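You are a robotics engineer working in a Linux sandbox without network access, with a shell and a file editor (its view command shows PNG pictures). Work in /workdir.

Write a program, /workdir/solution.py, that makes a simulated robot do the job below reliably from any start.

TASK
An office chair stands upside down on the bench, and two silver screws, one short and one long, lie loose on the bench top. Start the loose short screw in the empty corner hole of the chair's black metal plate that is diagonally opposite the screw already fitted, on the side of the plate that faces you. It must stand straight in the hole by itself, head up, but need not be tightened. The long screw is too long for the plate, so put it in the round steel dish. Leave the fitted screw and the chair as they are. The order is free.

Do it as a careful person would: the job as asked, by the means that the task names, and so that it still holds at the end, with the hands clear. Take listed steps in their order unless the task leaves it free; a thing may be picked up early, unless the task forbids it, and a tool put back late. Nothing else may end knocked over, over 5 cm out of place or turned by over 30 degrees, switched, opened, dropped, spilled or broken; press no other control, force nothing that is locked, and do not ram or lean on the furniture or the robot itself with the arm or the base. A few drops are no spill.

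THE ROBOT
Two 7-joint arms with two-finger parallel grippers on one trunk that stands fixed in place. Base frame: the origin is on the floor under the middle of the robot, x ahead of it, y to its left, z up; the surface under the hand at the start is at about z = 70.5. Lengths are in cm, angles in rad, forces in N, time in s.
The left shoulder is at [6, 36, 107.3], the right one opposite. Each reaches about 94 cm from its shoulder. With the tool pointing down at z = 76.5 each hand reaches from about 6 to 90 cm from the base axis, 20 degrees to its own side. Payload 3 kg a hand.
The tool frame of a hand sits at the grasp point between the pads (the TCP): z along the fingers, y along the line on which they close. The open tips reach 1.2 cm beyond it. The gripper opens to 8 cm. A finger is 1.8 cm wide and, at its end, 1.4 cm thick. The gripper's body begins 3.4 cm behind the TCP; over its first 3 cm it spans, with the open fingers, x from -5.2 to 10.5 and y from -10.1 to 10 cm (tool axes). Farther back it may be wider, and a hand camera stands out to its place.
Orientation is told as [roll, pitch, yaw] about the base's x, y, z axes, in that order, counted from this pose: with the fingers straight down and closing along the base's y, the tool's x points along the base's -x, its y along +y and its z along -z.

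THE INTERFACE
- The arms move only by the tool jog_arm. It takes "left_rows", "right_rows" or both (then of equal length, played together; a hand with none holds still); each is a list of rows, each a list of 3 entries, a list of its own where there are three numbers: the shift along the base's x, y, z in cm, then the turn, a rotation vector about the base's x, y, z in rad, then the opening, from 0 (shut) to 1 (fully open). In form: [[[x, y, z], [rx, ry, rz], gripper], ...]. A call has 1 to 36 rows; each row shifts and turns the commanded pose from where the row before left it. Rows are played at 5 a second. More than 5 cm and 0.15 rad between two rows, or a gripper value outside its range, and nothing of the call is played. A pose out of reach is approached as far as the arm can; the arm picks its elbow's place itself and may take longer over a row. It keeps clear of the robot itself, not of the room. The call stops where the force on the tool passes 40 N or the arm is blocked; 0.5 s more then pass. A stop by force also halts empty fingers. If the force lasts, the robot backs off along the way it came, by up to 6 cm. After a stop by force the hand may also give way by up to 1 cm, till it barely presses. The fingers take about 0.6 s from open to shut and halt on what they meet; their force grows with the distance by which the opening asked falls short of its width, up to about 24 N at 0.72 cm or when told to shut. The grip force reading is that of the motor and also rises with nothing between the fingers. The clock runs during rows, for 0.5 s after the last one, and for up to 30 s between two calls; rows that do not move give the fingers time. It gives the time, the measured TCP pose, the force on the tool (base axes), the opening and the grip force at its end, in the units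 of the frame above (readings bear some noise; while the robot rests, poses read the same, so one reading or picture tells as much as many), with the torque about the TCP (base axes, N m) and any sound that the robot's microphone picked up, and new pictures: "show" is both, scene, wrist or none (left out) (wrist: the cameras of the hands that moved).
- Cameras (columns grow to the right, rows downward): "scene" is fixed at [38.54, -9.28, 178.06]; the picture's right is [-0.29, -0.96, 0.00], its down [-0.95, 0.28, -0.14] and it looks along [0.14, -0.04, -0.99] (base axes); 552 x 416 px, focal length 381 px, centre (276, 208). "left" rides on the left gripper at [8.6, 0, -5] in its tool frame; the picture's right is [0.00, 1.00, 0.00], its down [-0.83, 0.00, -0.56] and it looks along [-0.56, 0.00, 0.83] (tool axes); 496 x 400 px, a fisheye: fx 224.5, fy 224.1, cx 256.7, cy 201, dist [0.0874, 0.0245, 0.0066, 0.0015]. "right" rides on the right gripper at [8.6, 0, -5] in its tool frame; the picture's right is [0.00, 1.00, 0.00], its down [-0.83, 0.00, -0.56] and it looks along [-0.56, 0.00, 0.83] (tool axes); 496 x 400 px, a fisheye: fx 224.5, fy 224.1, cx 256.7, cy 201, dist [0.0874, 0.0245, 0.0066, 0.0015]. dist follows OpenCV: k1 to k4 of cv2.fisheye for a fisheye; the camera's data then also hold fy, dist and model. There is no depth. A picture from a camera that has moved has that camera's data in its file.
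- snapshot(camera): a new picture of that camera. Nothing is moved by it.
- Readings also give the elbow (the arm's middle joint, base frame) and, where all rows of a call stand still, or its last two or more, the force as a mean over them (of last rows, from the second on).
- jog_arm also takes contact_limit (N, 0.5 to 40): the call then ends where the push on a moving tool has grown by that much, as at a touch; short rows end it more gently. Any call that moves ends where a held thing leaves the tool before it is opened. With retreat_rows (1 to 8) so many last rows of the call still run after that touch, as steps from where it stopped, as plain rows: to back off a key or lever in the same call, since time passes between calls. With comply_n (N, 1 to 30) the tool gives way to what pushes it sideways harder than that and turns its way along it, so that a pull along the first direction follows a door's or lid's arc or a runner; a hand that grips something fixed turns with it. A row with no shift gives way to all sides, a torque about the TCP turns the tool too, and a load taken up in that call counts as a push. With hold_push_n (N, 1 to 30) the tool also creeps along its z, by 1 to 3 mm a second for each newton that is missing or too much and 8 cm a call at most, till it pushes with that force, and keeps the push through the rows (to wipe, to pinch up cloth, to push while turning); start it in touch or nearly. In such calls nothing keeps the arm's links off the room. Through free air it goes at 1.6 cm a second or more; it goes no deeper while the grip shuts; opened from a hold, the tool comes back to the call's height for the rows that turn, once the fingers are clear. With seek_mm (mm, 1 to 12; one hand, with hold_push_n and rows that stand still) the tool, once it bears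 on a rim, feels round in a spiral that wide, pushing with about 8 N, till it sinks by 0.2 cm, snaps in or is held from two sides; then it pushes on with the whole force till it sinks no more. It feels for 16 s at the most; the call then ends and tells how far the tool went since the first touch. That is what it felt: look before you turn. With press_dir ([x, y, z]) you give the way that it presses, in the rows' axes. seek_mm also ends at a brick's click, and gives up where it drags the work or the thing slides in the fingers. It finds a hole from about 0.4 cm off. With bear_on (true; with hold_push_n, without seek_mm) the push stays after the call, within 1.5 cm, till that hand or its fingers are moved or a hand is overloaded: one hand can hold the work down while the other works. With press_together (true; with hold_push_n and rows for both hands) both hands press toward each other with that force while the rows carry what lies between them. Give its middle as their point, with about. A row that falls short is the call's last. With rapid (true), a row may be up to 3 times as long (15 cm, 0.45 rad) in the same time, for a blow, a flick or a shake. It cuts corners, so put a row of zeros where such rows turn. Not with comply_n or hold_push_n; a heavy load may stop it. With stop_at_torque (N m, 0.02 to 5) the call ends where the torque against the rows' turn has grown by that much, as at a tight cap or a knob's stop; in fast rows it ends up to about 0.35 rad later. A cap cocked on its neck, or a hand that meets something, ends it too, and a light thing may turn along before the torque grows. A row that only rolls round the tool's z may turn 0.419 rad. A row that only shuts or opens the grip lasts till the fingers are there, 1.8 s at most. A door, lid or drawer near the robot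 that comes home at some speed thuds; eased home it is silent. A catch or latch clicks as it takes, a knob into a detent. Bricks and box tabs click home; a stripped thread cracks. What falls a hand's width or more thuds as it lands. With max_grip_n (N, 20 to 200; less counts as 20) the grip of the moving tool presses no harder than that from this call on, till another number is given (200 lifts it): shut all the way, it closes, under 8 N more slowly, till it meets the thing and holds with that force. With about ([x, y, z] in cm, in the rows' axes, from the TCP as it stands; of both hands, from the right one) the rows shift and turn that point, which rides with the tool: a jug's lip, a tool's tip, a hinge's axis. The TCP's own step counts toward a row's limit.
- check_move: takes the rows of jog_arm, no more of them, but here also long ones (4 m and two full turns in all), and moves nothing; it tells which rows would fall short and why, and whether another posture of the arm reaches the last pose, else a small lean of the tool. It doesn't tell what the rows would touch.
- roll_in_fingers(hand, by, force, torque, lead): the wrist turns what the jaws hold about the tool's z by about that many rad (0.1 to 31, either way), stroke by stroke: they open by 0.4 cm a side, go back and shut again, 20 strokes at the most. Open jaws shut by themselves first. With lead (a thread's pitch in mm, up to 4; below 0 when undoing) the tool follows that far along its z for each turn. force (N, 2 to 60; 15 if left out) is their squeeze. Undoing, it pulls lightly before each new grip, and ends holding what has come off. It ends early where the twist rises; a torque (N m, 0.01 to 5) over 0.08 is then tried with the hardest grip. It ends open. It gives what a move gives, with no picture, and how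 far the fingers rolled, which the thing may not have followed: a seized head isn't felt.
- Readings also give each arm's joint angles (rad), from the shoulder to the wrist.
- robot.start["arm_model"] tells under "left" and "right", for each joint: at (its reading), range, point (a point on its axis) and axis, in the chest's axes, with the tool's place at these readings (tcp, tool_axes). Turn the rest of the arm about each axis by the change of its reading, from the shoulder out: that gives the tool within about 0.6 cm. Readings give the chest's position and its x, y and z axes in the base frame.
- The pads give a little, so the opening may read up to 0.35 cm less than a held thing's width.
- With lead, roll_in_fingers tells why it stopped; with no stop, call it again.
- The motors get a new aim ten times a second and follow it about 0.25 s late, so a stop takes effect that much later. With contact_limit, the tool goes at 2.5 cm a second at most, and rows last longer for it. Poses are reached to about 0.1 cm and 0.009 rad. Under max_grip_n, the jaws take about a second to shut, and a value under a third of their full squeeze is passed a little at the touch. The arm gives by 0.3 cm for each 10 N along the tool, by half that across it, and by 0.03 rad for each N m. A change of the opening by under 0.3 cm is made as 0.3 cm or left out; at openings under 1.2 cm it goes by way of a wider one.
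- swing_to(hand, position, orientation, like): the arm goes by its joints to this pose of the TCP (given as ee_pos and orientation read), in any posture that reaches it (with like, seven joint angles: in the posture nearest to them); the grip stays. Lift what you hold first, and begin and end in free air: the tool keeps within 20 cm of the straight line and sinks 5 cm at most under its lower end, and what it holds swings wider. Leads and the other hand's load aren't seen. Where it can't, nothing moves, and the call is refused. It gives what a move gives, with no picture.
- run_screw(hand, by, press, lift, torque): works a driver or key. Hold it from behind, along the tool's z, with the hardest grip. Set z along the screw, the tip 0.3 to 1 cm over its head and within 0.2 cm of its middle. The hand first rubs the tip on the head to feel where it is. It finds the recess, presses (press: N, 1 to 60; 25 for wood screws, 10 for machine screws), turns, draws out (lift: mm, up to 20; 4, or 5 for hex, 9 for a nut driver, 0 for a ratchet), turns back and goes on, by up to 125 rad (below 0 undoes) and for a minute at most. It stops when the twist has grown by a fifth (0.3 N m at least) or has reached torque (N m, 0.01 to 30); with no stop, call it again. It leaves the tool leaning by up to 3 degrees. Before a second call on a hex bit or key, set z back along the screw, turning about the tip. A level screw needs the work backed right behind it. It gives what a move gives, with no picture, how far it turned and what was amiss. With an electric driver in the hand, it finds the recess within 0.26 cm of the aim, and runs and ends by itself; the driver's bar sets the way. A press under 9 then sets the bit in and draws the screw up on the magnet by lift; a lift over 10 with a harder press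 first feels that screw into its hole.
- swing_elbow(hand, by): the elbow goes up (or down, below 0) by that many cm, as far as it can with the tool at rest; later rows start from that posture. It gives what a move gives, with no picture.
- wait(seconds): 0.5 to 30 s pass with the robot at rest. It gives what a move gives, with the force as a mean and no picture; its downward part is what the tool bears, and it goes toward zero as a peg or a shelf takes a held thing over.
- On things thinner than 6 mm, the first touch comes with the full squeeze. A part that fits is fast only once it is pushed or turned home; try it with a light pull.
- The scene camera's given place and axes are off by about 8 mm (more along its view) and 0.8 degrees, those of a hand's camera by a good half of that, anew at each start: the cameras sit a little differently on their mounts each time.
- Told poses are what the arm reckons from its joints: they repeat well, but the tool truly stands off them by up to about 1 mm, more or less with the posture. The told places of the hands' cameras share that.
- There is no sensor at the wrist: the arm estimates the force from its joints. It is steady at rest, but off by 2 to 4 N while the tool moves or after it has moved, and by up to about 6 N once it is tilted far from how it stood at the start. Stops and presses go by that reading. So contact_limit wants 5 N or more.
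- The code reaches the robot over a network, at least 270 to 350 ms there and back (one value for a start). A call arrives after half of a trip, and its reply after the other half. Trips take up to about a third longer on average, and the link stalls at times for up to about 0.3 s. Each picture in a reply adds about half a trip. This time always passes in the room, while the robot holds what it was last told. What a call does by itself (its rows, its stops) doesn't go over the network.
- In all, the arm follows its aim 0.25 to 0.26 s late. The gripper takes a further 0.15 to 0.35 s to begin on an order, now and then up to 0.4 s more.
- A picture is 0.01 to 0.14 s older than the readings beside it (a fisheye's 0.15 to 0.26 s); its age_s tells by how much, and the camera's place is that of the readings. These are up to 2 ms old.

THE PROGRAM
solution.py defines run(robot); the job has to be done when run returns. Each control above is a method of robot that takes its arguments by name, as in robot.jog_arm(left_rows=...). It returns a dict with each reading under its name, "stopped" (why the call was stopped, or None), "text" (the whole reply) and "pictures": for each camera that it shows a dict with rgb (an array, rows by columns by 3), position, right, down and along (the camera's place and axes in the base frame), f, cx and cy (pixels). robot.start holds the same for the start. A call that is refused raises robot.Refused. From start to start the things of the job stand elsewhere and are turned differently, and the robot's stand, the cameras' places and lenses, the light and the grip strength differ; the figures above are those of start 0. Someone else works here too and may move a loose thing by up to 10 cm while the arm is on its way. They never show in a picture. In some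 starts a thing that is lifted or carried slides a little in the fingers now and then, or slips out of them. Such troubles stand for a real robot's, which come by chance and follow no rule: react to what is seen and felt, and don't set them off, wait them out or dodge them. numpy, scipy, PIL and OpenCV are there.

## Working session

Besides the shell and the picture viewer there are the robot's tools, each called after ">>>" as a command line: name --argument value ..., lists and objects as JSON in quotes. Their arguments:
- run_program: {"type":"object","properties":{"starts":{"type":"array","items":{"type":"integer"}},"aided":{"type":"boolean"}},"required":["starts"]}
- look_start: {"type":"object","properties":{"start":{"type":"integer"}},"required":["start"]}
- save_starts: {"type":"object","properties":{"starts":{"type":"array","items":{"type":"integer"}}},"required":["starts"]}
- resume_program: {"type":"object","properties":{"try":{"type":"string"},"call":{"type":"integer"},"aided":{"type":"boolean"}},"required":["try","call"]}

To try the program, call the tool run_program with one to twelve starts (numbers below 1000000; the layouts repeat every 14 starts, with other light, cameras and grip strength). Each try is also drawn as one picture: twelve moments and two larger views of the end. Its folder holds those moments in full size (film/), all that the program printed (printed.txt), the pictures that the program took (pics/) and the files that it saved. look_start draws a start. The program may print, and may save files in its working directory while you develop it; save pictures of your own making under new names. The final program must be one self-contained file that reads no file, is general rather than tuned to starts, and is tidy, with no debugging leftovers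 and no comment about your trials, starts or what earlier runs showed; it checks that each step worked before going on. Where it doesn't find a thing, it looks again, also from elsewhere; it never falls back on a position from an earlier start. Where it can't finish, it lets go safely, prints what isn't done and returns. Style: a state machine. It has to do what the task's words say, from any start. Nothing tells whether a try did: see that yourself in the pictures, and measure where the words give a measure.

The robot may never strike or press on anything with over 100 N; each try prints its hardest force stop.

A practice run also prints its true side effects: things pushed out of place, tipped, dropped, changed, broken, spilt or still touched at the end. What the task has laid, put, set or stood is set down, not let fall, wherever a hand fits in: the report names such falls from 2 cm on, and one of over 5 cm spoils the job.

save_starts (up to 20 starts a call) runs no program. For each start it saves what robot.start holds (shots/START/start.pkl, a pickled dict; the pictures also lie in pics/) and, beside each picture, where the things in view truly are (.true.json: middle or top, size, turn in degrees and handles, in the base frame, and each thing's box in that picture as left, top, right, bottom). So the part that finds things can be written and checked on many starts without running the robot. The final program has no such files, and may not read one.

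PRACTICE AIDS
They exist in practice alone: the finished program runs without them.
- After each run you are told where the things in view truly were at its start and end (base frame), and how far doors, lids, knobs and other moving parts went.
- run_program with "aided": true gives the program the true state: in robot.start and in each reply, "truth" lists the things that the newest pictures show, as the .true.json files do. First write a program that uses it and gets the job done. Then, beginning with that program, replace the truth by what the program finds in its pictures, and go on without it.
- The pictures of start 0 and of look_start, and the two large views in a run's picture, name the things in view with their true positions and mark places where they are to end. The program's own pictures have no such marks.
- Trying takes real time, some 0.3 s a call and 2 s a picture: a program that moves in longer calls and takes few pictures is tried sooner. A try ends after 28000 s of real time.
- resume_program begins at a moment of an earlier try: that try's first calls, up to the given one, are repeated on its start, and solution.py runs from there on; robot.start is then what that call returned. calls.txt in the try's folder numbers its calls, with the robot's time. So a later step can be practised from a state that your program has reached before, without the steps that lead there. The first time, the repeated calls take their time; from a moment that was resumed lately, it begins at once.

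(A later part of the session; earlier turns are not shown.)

```bash
cd /workdir && sed -n 400,800p solution.py
```

```text
    core, wings, band = abs(ys) < 0.2, (abs(ys) > 0.25) & (abs(ys) < 0.55), abs(ys) < 0.5
    image = view.patch(head, along, across, xs, ys)
    image -= np.median(image[abs(ys) > 0.8], axis=0)
    shank = (xs > 0.35) & (xs < length - 0.1)
    shine = np.median(image[core][:, shank].mean(axis=0))
    if shine < 10:
        return None
    body = np.clip(image / shine, 0.15, 0.6) - 0.15
    weights = body[band][:, shank].sum(axis=0) + 1e-6
    middles = ys[band] @ body[band][:, shank] / weights
    slope, offset = np.polyfit(xs[shank], middles, 1, w=np.sqrt(weights))
    width = gaussian_filter1d(image[wings].mean(axis=0), 4)
    rim = xs[0] + step * peak(np.where(abs(xs) < 0.5, width, width.min()))
    fading = -gaussian_filter1d(body[core].mean(axis=0), 4, order=1)
    tip = xs[0] + step * peak(np.where(abs(xs - length) < 0.5, fading, 0))
    return head + along * rim + across * (offset + slope * rim), np.degrees(np.arctan(slope)), tip - rim


def bright_blob(view, near, level, step=0.04):
    """The places that the small bright thing nearest to a point covers in a close view, or None."""
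    xs = np.arange(-4, 4, step)
    points = grid(at_height(near, level + 0.5), [1, 0, 0], [0, 1, 0], xs, xs)
    detail = blur(bright_detail(view.sample(view.grey, points), 45), 2.5)
    mask = detail > max(10, 0.2 * detail[62:138, 62:138].max())
    return min((b for b in blobs(mask, points, 13) if len(b) * step ** 2 > 0.5),
               key=lambda b: apart(b.mean(axis=0), near), default=None)


def spot_standing_screw(view, near, level):
    """The place of a screw that stands on its head, and so shows from above as a disc, or None."""
    step = 0.04
    blob = bright_blob(view, near, level, step)
    if blob is None or apart(blob.mean(axis=0), near) > 1.5:
        return None
    length, width = (np.ptp(spread) for spread in long_axis(blob)[1:])
    filled = len(blob) * step ** 2 > 0.65 * length * width
    return blob.mean(axis=0) if filled and length < 2.2 and 1.15 < width < 1.8 else None


def measure_screw(view, near, level):
    """The screw that lies at about that place in a close view from above, or None."""
    blob = bright_blob(view, near, level)
    if blob is None:
        return None
    yaw, along, across = long_axis(blob)
    if not (2 < np.ptp(along) < 4.2 and 0.7 < np.ptp(across) < 2):
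        return None
    if np.ptp(across[along > along.max() - 0.8]) > np.ptp(across[along < along.min() + 0.8]):
        yaw, along = yaw + 180, -along
    head = at_height(blob.mean(axis=0) + heading(yaw) * (along.min() + 0.3), level + HEAD_RADIUS)
    length = np.ptp(along) - 0.35
    for _ in range(3):
        sloping = heading(yaw) - UP * 0.35 / length
        found = trace_screw(view, head, sloping, heading(yaw + 90), length)
        if found is None or not 1.5 < found[2] < 3.8:
            return None
        head, yaw, length = at_height(found[0], head[2]), yaw + found[1], found[2]
    kind = min((SHORT, LONG), key=lambda known: abs(known - length))
    if abs(kind - length) > 0.3:
        return None
    return Screw(head + heading(yaw) * (length - kind) / 3, yaw, kind, level)


# ------------------------------------------------------------------------------------- the arm

class Arm:
    """The right arm, moved by poses."""

    def __init__(self, robot):
        self.robot = robot
        self.opening = 8.0
        self.holding = False
        self.pose = None
        self.read(robot.start)
        picture = robot.start['pictures']['right']
        axes = np.column_stack([picture['right'], picture['down'], picture['along']])
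        self.mount = (self.pose.axes.T @ (picture['position'] - self.pose.tcp),
                      Rotation.from_matrix(self.pose.axes.T @ axes).as_matrix())

    def read(self, reply):
        turn = Rotation.from_euler('xyz', reply['right_orientation'])
        yaw, roll, pitch = turn.as_euler('ZXY', degrees=True)
        yaw = nearest_turn(yaw, self.pose.yaw if self.pose else 0)
        self.pose = Pose(reply['right_ee_pos'], yaw, -pitch, roll)
        self.width = reply['right_width']
        self.force = np.array(reply['right_wrist_force'])
        self.reply = reply
        if self.holding and self.width < 0.2:
            self.holding = False
            raise Trouble('the screw slipped out of the fingers')

    def row(self, shift=(0, 0, 0), turn=(0, 0, 0)):
        return [[float(v) for v in shift], [float(v) for v in turn], self.opening / 8]

    def play(self, rows, **options):
        """Plays rows and tells whether they all ran."""
        for first in range(0, len(rows), 18):
            self.read(self.robot.jog_arm(right_rows=rows[first:first + 18], **options))
            if self.reply['stopped']:
                return False
        return True

    def rows_to(self, goal, step=4.0, pivot=(0, 0, 0)):
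        """Rows that take the tool's point `pivot` straight to its place in the goal."""
        start, end = self.pose.place(pivot), goal.place(pivot)
        turn = goal.angles - self.pose.angles
        count = int(max(np.linalg.norm(end - start) / step, np.linalg.norm(turn) / 7.5)) + 1
        poses = [Pose(start + t * (end - start), *(self.pose.angles + t * turn), by=pivot)
                 for t in np.linspace(0, 1, count + 1)]
        return [self.row(b.tcp - a.tcp, Rotation.from_matrix(b.axes @ a.axes.T).as_rotvec())
                for a, b in zip(poses, poses[1:])]

    def step(self, goal, step=4.0, pivot=(0, 0, 0), rest=1, **options):
        return self.play(self.rows_to(goal, step, pivot) + [self.row()] * rest, **options)

    def is_at(self, goal, within):
        return (np.linalg.norm(goal.tcp - self.pose.tcp) < within
                and np.abs(goal.angles - self.pose.angles).max() < 1 + 3 * within)

    def move(self, goal, within=0.5, **options):
        """Goes straight to a pose through free air."""
        for _ in range(5):
            if self.is_at(goal, within):
                return
            if not self.step(goal, **options):
                raise Trouble('a move was stopped: %s' % self.reply['stopped'])
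        if not self.is_at(goal, within + 0.2):
            raise Trouble('the arm did not reach its pose')

    def touch_down(self, z, step=0.1):
        """Lowers the tool toward that height and tells whether something stopped it."""
        for limit in (5, 7):
            if self.step(self.pose.at_height(z), step, rest=2, contact_limit=limit):
                return False
            if self.pose.tcp[2] < z + 1.6:
                break
        return True

    def open(self, opening):
        self.opening, self.holding = opening, False
        self.play([self.row()] * 4)

    def grip(self, least, most):
        """Shuts the fingers on a thing whose width lies between those bounds."""
        self.opening = 0.0
        self.play([self.row()] * 6)
        if not least < self.width < most:
            self.open(2.6)
            raise Trouble('the fingers did not take the screw')
        self.holding = True

    def look(self):
        self.play([self.row()] * 2, show='wrist')
        return View(self.reply['pictures']['right'], self.mount, self.pose)


class Axis:
    """The hole's place and the head's forward slip in the fingers, fitted to all that was sensed."""

    def __init__(self, hole, slip_spread):
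        self.rows, self.values = [], []
        self.add([1, 0, 0], hole[0], 0.08)
        self.add([0, 1, 0], hole[1], 0.08)
        self.add([0, 0, 1], 0, slip_spread)

    def add(self, row, value, spread):
        self.rows.append(np.array(row) / spread)
        self.values.append(value / spread)
        x, y, self.slip = np.linalg.lstsq(np.array(self.rows), self.values, rcond=None)[0]
        self.hole = np.array([x, y, MOUTH])

    def tip_went_in(self, tip, yaw):
        side = heading(yaw + 90)
        self.add(side, tip @ side, 0.06)

    def head_was_upright(self, head, yaw):
        self.add(heading(yaw) - UP, head @ heading(yaw), 0.05)


# ------------------------------------------------------------------------------------- the job

class Job:
    """A state machine: each state does one step, checks it and returns the next state."""

    SURVEY = [Pose([44, 3, 90], 185, -48), Pose([42, -18, 90], 150, -34), Pose([31, -14, 88], 170, -10),
              Pose([33, 14, 88], 170, -10), Pose([42, 22, 88], 185, -40), Pose([56, -28, 87], 150, -40)]

    def __init__(self, robot):
        self.robot = robot
        self.arm = Arm(robot)
        self.tries = Counter()
        self.calibrated = False
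        self.chair = self.dish = self.screw = self.axis = None
        self.long_taken = self.long_laid = self.long_done = False
        self.hole_found = self.at_hole = self.in_hole = self.caught = self.short_done = False
        self.litter = []            # small things on the bench, other than the screw being worked on
        self.carry = None           # the hand's turn from the held screw, and its pitch at the pick
        self.head = HEAD_GRIP       # the short screw's head in the tool frame
        self.skew = 0.0             # and its sideways angle there
        self.idle_force = 0.0       # the upward force that the arm reads with nothing touching it
        self.leaning = None         # where the screw's head was seen while it stood in the hole
        self.depth = 0.0            # how far the strokes have taken it into the thread

    def run(self):
        state = self.clear_the_view
        while state:
            try:
                state = state()
            except (Trouble, self.robot.Refused, ValueError, IndexError) as trouble:
                print('%s: %s' % (state.__name__, trouble))
                if self.may_try('recover', 30):
                    state = self.recover
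                else:
                    state = self.let_go if self.may_try('let go', 2) else self.report

    def may_try(self, what, times):
        self.tries[what] += 1
        return self.tries[what] <= times

    # --- moving about

    def is_clear(self, pose, opening):
        fingers, body = (pose.place(points) for points in hand_outline(opening))
        if self.chair and self.chair.hits(np.vstack([fingers, body - 0.7 * UP])):
            return False
        low = fingers[fingers[:, 2] < BENCH + 1.6]
        if any(apart(point, thing) < 2.2 for point in low for thing in self.litter):
            return False
        if self.dish is None:
            return True
        points = np.vstack([fingers, body])
        from_wall = np.linalg.norm((points - self.dish)[:, :2], axis=1) - DISH_RADIUS + 0.5
        return not np.any((abs(from_wall) < 1.6) & (points[:, 2] < BENCH + DISH_HEIGHT + 0.6))

    def safe_height(self, point):
        return SEAT + 4.5 if self.chair and self.chair.covers(point, 1.0) else TRAVEL

    def is_usable(self, pose, opening):
        hover = pose.hovering(max(pose.tcp[2], self.safe_height(pose.tcp)))
        return all(p.reachable() and self.is_clear(p, opening) for p in (pose, hover))

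    def travel(self, goal):
        """Goes to a pose by way of a height that clears everything on the bench."""
        arm = self.arm
        if apart(arm.pose.tcp, goal.tcp) > 5 or abs(arm.pose.angles - goal.angles).max() > 20:
            z = max(self.safe_height(arm.pose.tcp), self.safe_height(goal.tcp),
                    min(arm.pose.tcp[2], goal.tcp[2]))
            arm.move(arm.pose.hovering(z))
            arm.move(goal.hovering(z))
        arm.move(goal, step=4 if goal.tcp[2] > TRAVEL - 3 else 2)

    def look_at(self, point, distances):
        """A view of a point from above, with the point just ahead of the fingers."""
        outward = bearing(point - SHOULDER)
        yaws = sorted(outward + np.arange(0, 151, 25), key=lambda yaw: abs(yaw - outward - 125))
        for distance, pitch, yaw in itertools.product(distances, (-42, -30), yaws):
            aim = self.arm.mount[0] + distance * np.array([-0.62, 0, 0.785])
            pose = Pose(point, yaw, pitch, by=aim)
            if self.is_usable(pose, self.arm.opening):
                self.travel(pose)
                return self.arm.look()
        return None

    def survey(self, poses):
        for pose in poses:
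            self.travel(pose)
            yield self.arm.look()

    def chair_pose(self, x, y, above, yaw, pitch):
        return Pose(self.chair.world([x, y], SEAT + above), self.chair.yaw + yaw, pitch)

    def leave_chair(self):
        """Backs away from the plate the way the hand came, staying under the chair's legs."""
        arm = self.arm
        arm.move(arm.pose.at_height(max(arm.pose.tcp[2], SEAT + 5)), step=1)
        if arm.pose.pitch > 0:
            arm.move(self.chair_pose(-2, -0.5, 5.5, ENTRY, HANG_PITCH))
            arm.move(self.chair_pose(-25, -7, 5, ENTRY + 10, 12))
        else:
            arm.move(self.chair_pose(-25, -2, 5, 168, -45))
        self.at_hole = False

    # --- finding things

    def find_dish(self):
        """Finds the dish, first where it was last seen, and gives a close view of it."""
        hints = itertools.chain([self.dish], map(spot_dish, self.survey(self.SURVEY)))
        for hint in hints:
            for _ in range(3):
                view = None if hint is None else self.look_at(at_height(hint, BENCH + 1), (22, 26, 19))
                seen = view and spot_dish(view)
                if seen is not None and apart(seen, hint) < 3:
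                    self.dish = seen
                    return view
                hint = seen
        raise Trouble('the dish was not found')

    def screw_places(self, view, level, length):
        """Places in a view that may hold a screw, the likeliest first."""
        places = []
        for place, size in spot_screws(view, level):
            sight = place + (view.position - place) * (SEAT - place[2]) / (view.position[2] - place[2])
            if level == BENCH:
                hidden = self.chair.covers(place) or self.chair.covers(sight)
                free = not hidden and apart(self.chair.local(place), FRONT) < 42
            else:
                free = self.chair.covers(place, -2.5) and not self.chair.hits(place[None])
            if free and (self.dish is None or apart(place, self.dish) > DISH_RADIUS + 0.5):
                places.append((abs(size - length - 0.5) + apart(place, view.position) / 30, place))
        return [place for _, place in sorted(places, key=lambda entry: entry[0])[:5]]

    def examine(self, place, level):
        """The screw that lies at a place, or None. One that stands on its head is laid over first."""
        for distances in ((18, 14), (13.5, 15)):
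            view = self.look_at(place, distances)
            if view is None or bright_blob(view, place, level) is None:
                break
            screw = measure_screw(view, place, level)
            if screw:
                return screw
            standing = spot_standing_screw(view, place, level)
            if standing is not None and (level == BENCH or self.chair.local(standing)[0] < -1.5):
                place = self.tip_over(standing, level)
        return None

    def find_screw(self, length):
        over_seat = [self.chair_pose(-16, 0, 6, 168, -48), self.chair_pose(-15, 14, 6, 173, -48)]
        examined = []
        for level, poses in ((BENCH, self.SURVEY), (SEAT, over_seat)):
            for view in self.survey(poses):
                dish = spot_dish(view) if level == BENCH else None
                self.dish = self.dish if dish is None else dish
                places = self.screw_places(view, level, length)
                for place in places:
                    if all(apart(place, other) > 1.5 for other in examined):
                        screw = self.examine(place, level)
                        if screw and screw.length == length:
                            self.litter = [p for p in places + examined if apart(p, place) > 1.5]
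                            return screw
                        examined.append(place)
        raise Trouble('the %s screw was not found' % ('short' if length == SHORT else 'long'))

    # --- taking and laying down

    def tip_over(self, place, level):
        """Nudges a standing screw with the ends of the shut fingers; gives where it should then lie."""
        arm, self.litter = self.arm, []
        for yaw in bearing(place - SHOULDER) + np.array([145, 110, 70, 30, -10]):
            ahead = -heading(yaw)
            pose = low_pose(place - 2.6 * ahead, level + 0.7, yaw, PICK_PITCH, 0, 0)
            if self.is_usable(pose, 0) and self.is_usable(pose.shifted(2.6 * ahead), 0):
                arm.open(0.0)
                self.travel(pose.shifted(3 * UP))
                arm.move(pose, within=0.2, step=1)
                arm.step(pose.shifted(2.6 * ahead), step=0.2, contact_limit=8)
                arm.move(pose.shifted(3 * UP), step=1)
                arm.open(3.2)
                return place + 1.7 * ahead
        return place

    def lower_onto(self, pose):
        """Brings the open fingers down round a screw."""
        arm = self.arm
        self.travel(pose.shifted(1.5 * UP))
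        arm.move(pose.shifted(1.5 * UP), within=0.1)
        arm.touch_down(pose.tcp[2] + 0.1, step=0.4)
        if not arm.is_at(pose, 0.45):
            raise Trouble('the fingers met something above the screw')
        for _ in range(3):
            if not arm.is_at(pose, 0.04):
                arm.step(pose, contact_limit=7)

    def shank_pose(self, screw, opening):
        """A pose that takes a lying screw by its shank, and by how much the hand is turned from it."""
        outward = bearing(screw.head - SHOULDER)
        middle = screw.head + 1.3 * heading(screw.yaw)
        for askew, pitch, roll, flip in itertools.product(
                (0, 25, -25, 45, -45), (0, -15, -30, -40), (0, 12, -12), (0, 180)):
            yaw = nearest_turn(screw.yaw + flip + askew, outward + 60)
            pose = low_pose(middle, screw.level, yaw, pitch, roll, opening)
            if self.is_usable(pose, opening):
                return pose, flip
        raise Trouble('the hand cannot get at the screw')

    def take_by_shank(self, screw):
        opening = 2.8
        pose, flip = self.shank_pose(screw, opening)
        self.arm.open(opening)
        self.lower_onto(pose)
        self.arm.grip(0.25, 1.5)
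        self.carry = (flip, pose.pitch)
        self.arm.move(self.arm.pose.shifted(3 * UP), step=1)

    def lay_down(self, places, floor):
        """Sets the held screw down, pointing away from the robot if the hand can do that."""
        flip, level = self.carry
        pitches = sorted({level, 0, -10, -20, -30}, key=lambda pitch: abs(pitch - level))
        for pitch, turn, place in itertools.product(pitches, (0, 25, -25, 60, -60, -100, 180), places):
            outward = bearing(place - SHOULDER)
            yaw = nearest_turn(outward - 65 + flip + turn, outward + 60)
            pose = low_pose(place, floor, yaw, pitch, 0, 2.4)
```

```bash
cd /workdir && sed -n 800,1180p solution.py
```

```text
            pose = low_pose(place, floor, yaw, pitch, 0, 2.4)
            if self.is_usable(pose, 2.4):
                break
        else:
            raise Trouble('there is no room to lay the screw down')
        self.travel(pose.shifted(2.5 * UP))
        self.arm.touch_down(pose.tcp[2] - 0.5, step=0.2)
        if self.arm.pose.tcp[2] < pose.tcp[2] + 1.0:
            self.arm.open(2.4)
        self.arm.move(self.arm.pose.shifted(4 * UP), step=1)
        if self.arm.holding:
            raise Trouble('something is in the way of laying the screw down')

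    def lay_on_bench(self):
        """Sets the held screw down at a free place where its head can be pinched afterwards."""
        def is_good(place):
            yaws = bearing(place - SHOULDER) + np.array([-75, -55])
            screws = [Screw(place + HEAD_RADIUS * UP - 2 * heading(yaw), yaw, SHORT, BENCH)
                      for yaw in yaws]
            free = all(apart(place, thing) > 7 for thing in self.litter)
            return free and all(map(self.pinch_pose, screws))

        places = [self.chair.world(FRONT + [x, y], BENCH)
                  for y in (0, 7, -7, 14, -14, 21) for x in (0, 5)]
        places = [place for place in places if is_good(place)] or places
        first = self.tries['recover'] % len(places)
        self.lay_down(places[first:] + places[:first], BENCH)

    def pinch_pose(self, screw):
        """The pose that takes a lying screw by its head, or None where the hand cannot."""
        outward = bearing(screw.head - SHOULDER)
        pose = Pose(screw.head, nearest_turn(screw.yaw + 180, outward + 110), PICK_PITCH, by=HEAD_GRIP)
        return pose if 50 < pose.yaw - outward < 160 and self.is_usable(pose, 3.2) else None

    # --- working the screw in the hole

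    def hanging(self, head, yaw):
        """The pose with the screw hanging from `head`, rolled no more than the arm's reach needs."""
        held = self.head + self.axis.slip * Pose([0, 0, 0], 0, HANG_PITCH).axes[0]
        inward = 1 if yaw < bearing(head - SHOULDER) else -1
        for extra in np.arange(0, 11, 0.25):
            pose = Pose(head, yaw, HANG_PITCH, inward * extra - self.skew, by=held)
            if pose.stretch() < ARM_LENGTH:
                break
        return pose

    def hang_over_hole(self):
        """Comes in under the chair's legs and turns the hand till a pinched screw hangs upright."""
        self.travel(self.chair_pose(-25, -7, 3, ENTRY + 10, 12))
        self.at_hole = True
        self.arm.move(self.chair_pose(-20, -6, 5, ENTRY + 10, 15))
        self.arm.move(self.hanging(self.chair.hole + 4.5 * UP, self.chair.yaw + ENTRY))

    def head_height(self):
        return self.arm.pose.place(self.head)[2]

    def turns(self, yaw):
        return np.linspace(self.arm.pose.yaw, yaw, int(abs(yaw - self.arm.pose.yaw) / 10.5) + 2)

    def swing_head(self, yaw, z):
        """Turns the hand about the hole's axis at a height where it bears on nothing."""
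        arm = self.arm
        for stage in self.turns(yaw):
            goal = self.hanging(at_height(self.axis.hole, z), stage)
            error = goal.place(self.head) - arm.pose.place(self.head)
            if not arm.step(goal.shifted(-0.3 * error), pivot=self.head):
                raise Trouble('the turn was stopped: %s' % arm.reply['stopped'])
            self.idle_force += 0.2 * (arm.force[2] - self.idle_force)
        arm.move(goal, within=0.06)

    def stroke(self, yaw):
        """Turns the screw about the hole's axis while pressing it down."""
        arm, push = self.arm, max(1.0, PRESS + self.idle_force)
        for stage in self.turns(yaw):
            goal = self.hanging(at_height(self.axis.hole, self.head_height()), stage)
            if not arm.step(goal, pivot=self.head, hold_push_n=push, press_dir=[0, 0, -1]):
                raise Trouble('the turn was stopped: %s' % arm.reply['stopped'])

    def peck(self, head, yaw):
        """Lowers the screw's head from that place and gives the height at which it stops."""
        self.arm.move(self.hanging(head, yaw), within=0.04, step=1)
        self.arm.touch_down(self.hanging(at_height(head, MOUTH + SHORT - 0.4), yaw).tcp[2])
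        return self.head_height()

    def note_tip_on_thread(self):
        """With the tip resting on the thread, the head's height tells where it sits in the fingers."""
        self.head = self.head + (MOUTH + SHORT - self.head_height()) * self.arm.pose.axes[2]

    def feel_stop(self, yaw, way, z):
        """Leans the screw along the hand's heading and gives the head's place where a wall stops it."""
        arm, along, resting = self.arm, way * heading(yaw), None
        for lean in np.arange(0.2, 1.1, 0.09):
            goal = self.hanging(at_height(self.axis.hole, z), yaw).shifted(lean * along)
            error = goal.place(self.head) - arm.pose.place(self.head)
            excess = 0 if resting is None else max(error @ along - 0.09, 0)
            arm.step(goal.shifted(-excess * along), rest=3)
            push = -arm.force @ along
            if resting is not None and push > resting + 2.8:
                return arm.pose.place(self.head)
            resting = push if resting is None else 0.7 * resting + 0.3 * push
        return None

    def feel_upright(self, z):
        """The screw is upright midway between the two walls of the plate's slot."""
        yaw, felt = self.chair.yaw, 0
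        self.swing_head(yaw, z)
        for ways in ((-1, 1), (1, -1)) * 2:
            stops = [stop for stop in (self.feel_stop(yaw, way, z) for way in ways) if stop is not None]
            if not stops:
                self.in_hole = False
                raise Trouble('the screw is not in the hole')
            if len(stops) == 2 and 0.78 < apart(*stops) < 1.15:
                self.axis.head_was_upright(np.mean(stops, axis=0), yaw)
                felt += 1
            self.arm.move(self.hanging(at_height(self.axis.hole, z), yaw), within=0.08)
            if felt == 2:
                break

    def thread_holds(self):
        """Pulls lightly: a screw whose thread has caught does not come up."""
        arm, limit, lifts, holds = self.arm, self.arm.pose.tcp[2] + 0.2, 0, False
        while not holds and arm.pose.tcp[2] < limit and lifts < 14:
            arm.play([arm.row(0.12 * UP)] + [arm.row()] * 3)
            lifts, holds = lifts + 1, arm.force[2] < self.idle_force - 7.5
        arm.play([arm.row(-0.12 * UP)] * lifts + [arm.row()] * 2)
        return holds

    # --- the states

    def clear_the_view(self):
        arm = self.arm
        rows = arm.rows_to(Pose([40, -20, 92], 60))
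        shift = (np.array([26, 50, 99]) - self.robot.start['left_ee_pos']) / len(rows)
        left = [[list(shift * min(1, 4.5 / np.linalg.norm(shift))), [0, 0, 0], 1]] * len(rows)
        arm.read(self.robot.jog_arm(left_rows=left, right_rows=rows))
        return self.choose

    def choose(self):
        if not self.calibrated:
            return self.calibrate if self.may_try('calibrate', 3) else self.withdraw
        if not self.hole_found and self.may_try('chair', 4):
            return self.find_chair
        if self.chair and not self.long_done and self.may_try('long', 9):
            return self.inspect_dish
        if self.hole_found and not self.short_done and self.may_try('short', 12):
            return self.inspect_hole if self.in_hole else self.find_short
        return self.withdraw

    def calibrate(self):
        for x, y in ((42, 0), (42, -22), (42, 20), (38, 10)):
            self.travel(Pose([x, y, TRAVEL], 150, -45))
            shots = []
            for opening in (1.6, 4.8, 8.0):
                self.arm.open(opening)
                shots.append((self.arm.look(), self.arm.width))
            mount = fit_mount(shots)
            if mount:
                self.arm.mount, self.calibrated = mount, True
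                return self.choose
        raise Trouble('the fingers do not show clearly')

    def find_chair(self):
        self.arm.open(8.0)
        first = self.tries['chair'] - 1
        for chair in map(spot_chair, self.survey(self.SURVEY[first:] + self.SURVEY[:first])):
            if chair:
                self.chair = chair
                return self.find_hole
        raise Trouble('the chair was not found')

    def find_hole(self):
        fitted = False
        for x, y, above in ((-13.5, 5, 5.5), (-12, 10, 6), (-8, 1, 7)):
            self.travel(self.chair_pose(x, y, above, 173, -48))
            view = self.arm.look()
            chair = spot_chair(view)
            if chair and apart(chair.hole, self.chair.hole) < 3:
                self.chair = chair
                fitted = spot_fitted_screw(view, chair)
            if fitted:
                break
        if not fitted:
            raise Trouble('no fitted screw shows diagonally opposite the hole')
        self.at_hole, holes = True, []
        for x, y, yaw in ((-2.8, 0.5, 168), (-2.2, 0.2, 178), (-3.5, 0, 160), (-2.5, -0.8, 172)):
            self.arm.move(self.chair_pose(x, y, 3, yaw, -45))
            hole = spot_hole(self.arm.look(), self.chair)
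            agree = [other for other in holes if hole is not None and apart(hole, other) < 0.15]
            if agree:
                self.chair, self.hole_found = Chair((hole + agree[0]) / 2, self.chair.yaw), True
                self.leave_chair()
                return self.choose
            holes += [] if hole is None else [hole]
        raise Trouble('the hole was not found')

    def inspect_dish(self):
        self.arm.open(8.0)
        view = self.find_dish()
        if not self.long_taken:
            return self.take_long
        seen = spot_screw_in_dish(view, self.dish)
        for distances in ((17, 28), (14,)):
            closer = None if seen else self.look_at(at_height(self.dish, BENCH + 1), distances)
            if closer:
                seen = spot_screw_in_dish(closer, self.dish)
        self.long_done = self.long_laid if seen is None else seen
        return self.choose if self.long_done else self.take_long

    def take_long(self):
        self.screw = self.find_screw(LONG)
        self.take_by_shank(self.screw)
        self.long_taken, self.long_laid = True, False
        return self.put_long

    def put_long(self):
        self.find_dish()
        self.lay_down([self.dish, self.dish + 2 * heading(bearing(self.dish - SHOULDER))], BENCH + 0.2)
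        self.long_laid = True
        return self.choose

    def find_short(self):
        self.in_hole = self.axis is not None        # the hole is searched next if it lies nowhere
        self.screw = self.find_screw(SHORT)
        self.in_hole, self.depth = False, 0.0
        return self.pinch_short if self.pinch_pose(self.screw) else self.relay_short

    def relay_short(self):
        self.take_by_shank(self.screw)
        self.lay_on_bench()
        return self.choose

    def pinch_short(self):
        arm, screw = self.arm, self.screw
        arm.open(3.2)
        for back, above in ((1.8, 2.6), (1.4, 1.8)):
            self.travel(self.pinch_pose(screw).shifted(above * UP - back * heading(screw.yaw)))
            screw = measure_screw(arm.look(), screw.head + heading(screw.yaw), screw.level)
            if not (screw and screw.length == SHORT and self.pinch_pose(screw)):
                raise Trouble('the short screw is no longer where it was seen')
        pose = self.pinch_pose(screw)
        self.lower_onto(pose)
        arm.grip(0.9, 1.5)
        self.head = (screw.head - arm.pose.tcp) @ arm.pose.axes * [1, 0, 1]
        self.carry = (180, PICK_PITCH)
        arm.move(arm.pose.shifted(4 * UP), step=1)
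        return self.inspect_pinch

    def inspect_pinch(self):
        view = self.arm.look().in_hand()
        along, across = -Pose([0, 0, 0], 0, HANG_PITCH).axes[2], np.array([0, 1.0, 0])
        head, skew = self.head, 0.0
        for _ in range(3):
            turn = np.radians(skew)
            found = trace_screw(view, head, along + turn * across, across - turn * along, SHORT)
            if found is None:
                raise Trouble('the screw does not show between the fingers')
            head, skew = found[0] + along * (found[2] - SHORT), skew + found[1]
        if np.linalg.norm(head - HEAD_GRIP) > 0.3 or abs(skew) > 6:
            raise Trouble('the screw sits badly between the fingers')
        self.head, self.skew = head * [1, 0, 1], skew
        return self.insert

    def insert(self):
        arm, yaw = self.arm, self.chair.yaw + ENTRY
        self.axis = Axis(self.chair.hole, 0.12)
        self.hang_over_hole()
        plate = self.peck(self.chair.world([1.0, -0.2], PLATE + SHORT + 0.6), yaw)
        if not -0.3 < plate - PLATE - SHORT < 0.52:
            raise Trouble('the screw has slid in the fingers')
        above = at_height(self.chair.hole, plate + 0.4)
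        offsets = [(0.08 * i + 0.04 * (j % 2), 0.07 * j) for i in range(-5, 6) for j in range(-3, 4)]
        for ahead, aside in sorted(offsets, key=lambda o: np.hypot(o[0], 1.8 * o[1]))[:19]:
            arm.move(arm.pose.shifted((above[2] - self.head_height()) * UP), within=0.15, step=1)
            height = self.peck(above + ahead * heading(yaw) + aside * heading(yaw + 90), yaw)
            if height < plate - 0.55:
                self.in_hole = True
                self.axis.tip_went_in(arm.pose.place(self.head), yaw)
                return self.start_thread
        raise Trouble('the screw did not find the hole')

    def start_thread(self):
        yaw, z = self.chair.yaw, MOUTH + SHORT
        for _ in range(2):
            self.note_tip_on_thread()
            self.feel_upright(z + 0.1)
            self.swing_head(yaw + STROKE[0], z + 0.1)
            self.stroke(yaw + STROKE[1])
            if self.thread_holds():
                return self.screw_in
            if self.head_height() > z + 0.25:
                self.in_hole = False
                raise Trouble('the screw came out of the hole')
        self.swing_head(yaw + ENTRY, self.head_height())
        raise Trouble('the thread did not catch')

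    def screw_in(self):
        arm, yaw, self.skew = self.arm, self.chair.yaw, 0.0
        for _ in range(6):
            arm.open(1.9)
            self.swing_head(yaw + SHORT_STROKE[0], MOUTH + SHORT - self.depth)
            arm.grip(0.9, 1.5)
            self.stroke(yaw + SHORT_STROKE[1])
            self.depth = min(self.depth + 0.02, 0.3)
        self.caught = self.thread_holds()
        return self.release

    def release(self):
        self.arm.open(2.2)
        self.leave_chair()
        return self.inspect_hole

    def inspect_hole(self):
        self.arm.open(8.0)
        self.travel(self.chair_pose(-25, -2, 4, 168, -45))
        self.at_hole = True
        for x, y, yaw in ((-2.8, 0.5, 168), (-2.2, 0.2, 178), (-3.8, -0.8, 160)):
            self.arm.move(self.chair_pose(x, y, 4.5, yaw, -45))
            head = spot_head(self.arm.look(), self.chair)
            if head is not None:
                break
        self.leave_chair()
        if self.caught and head is not None and apart(head, self.chair.hole) < 0.3:
            self.short_done = True
            return self.choose
        self.leaning = self.chair.hole if head is None else head
        return self.regrip

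    def regrip(self):
        """Takes the screw that stands in the hole; the shutting fingers set it upright sideways."""
        arm, yaw = self.arm, self.chair.yaw + ENTRY
        nudges = ((0, 0), (0, 0.08), (0, -0.08), (0.08, 0), (-0.08, 0))
        hole = self.chair.world(nudges[self.tries['regrip'] % len(nudges)], MOUTH + SHORT - self.depth)
        self.tries['regrip'] += 1
        self.head, self.skew, self.axis = HEAD_GRIP + [0.07, 0, 0.1], 0.0, Axis(hole, 0.2)
        pose = self.hanging(hole + heading(yaw) * ((self.leaning - hole) @ heading(yaw)), yaw)
        arm.open(3.2)
        self.hang_over_hole()
        self.lower_onto(pose)
        self.idle_force = arm.force[2]
        self.in_hole = self.caught = False
        arm.grip(0.9, 1.5)
        self.in_hole = True
        if not self.thread_holds():
            return self.start_thread
        self.caught = self.depth > 0.2
        return self.release if self.caught else self.screw_in

    def recover(self):
        arm = self.arm
        if self.in_hole and arm.holding:
            arm.open(2.6)
        if self.at_hole:
            self.leave_chair()
        if arm.holding and self.screw.length == LONG and self.may_try('put', 2):
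            return self.put_long
        if arm.holding:
            self.lay_on_bench()
        return self.choose

    def withdraw(self):
        self.travel(Pose([38, -20, 90], 90, -10))
        return self.report

    def let_go(self):
        """Sets down what is still held, right where the hand is."""
        arm = self.arm
        if arm.holding:
            arm.touch_down(BENCH + 0.7, step=0.4)
            arm.open(2.4)
        arm.step(arm.pose.at_height(max(arm.pose.tcp[2], SEAT + 5)), step=1)
        return self.report

    def report(self):
        if not self.long_done:
            print('Not done: the long screw is not in the dish.')
        if not self.short_done:
            print('Not done: the short screw is not started in its hole.')


def run(robot):
    Job(robot).run()
```

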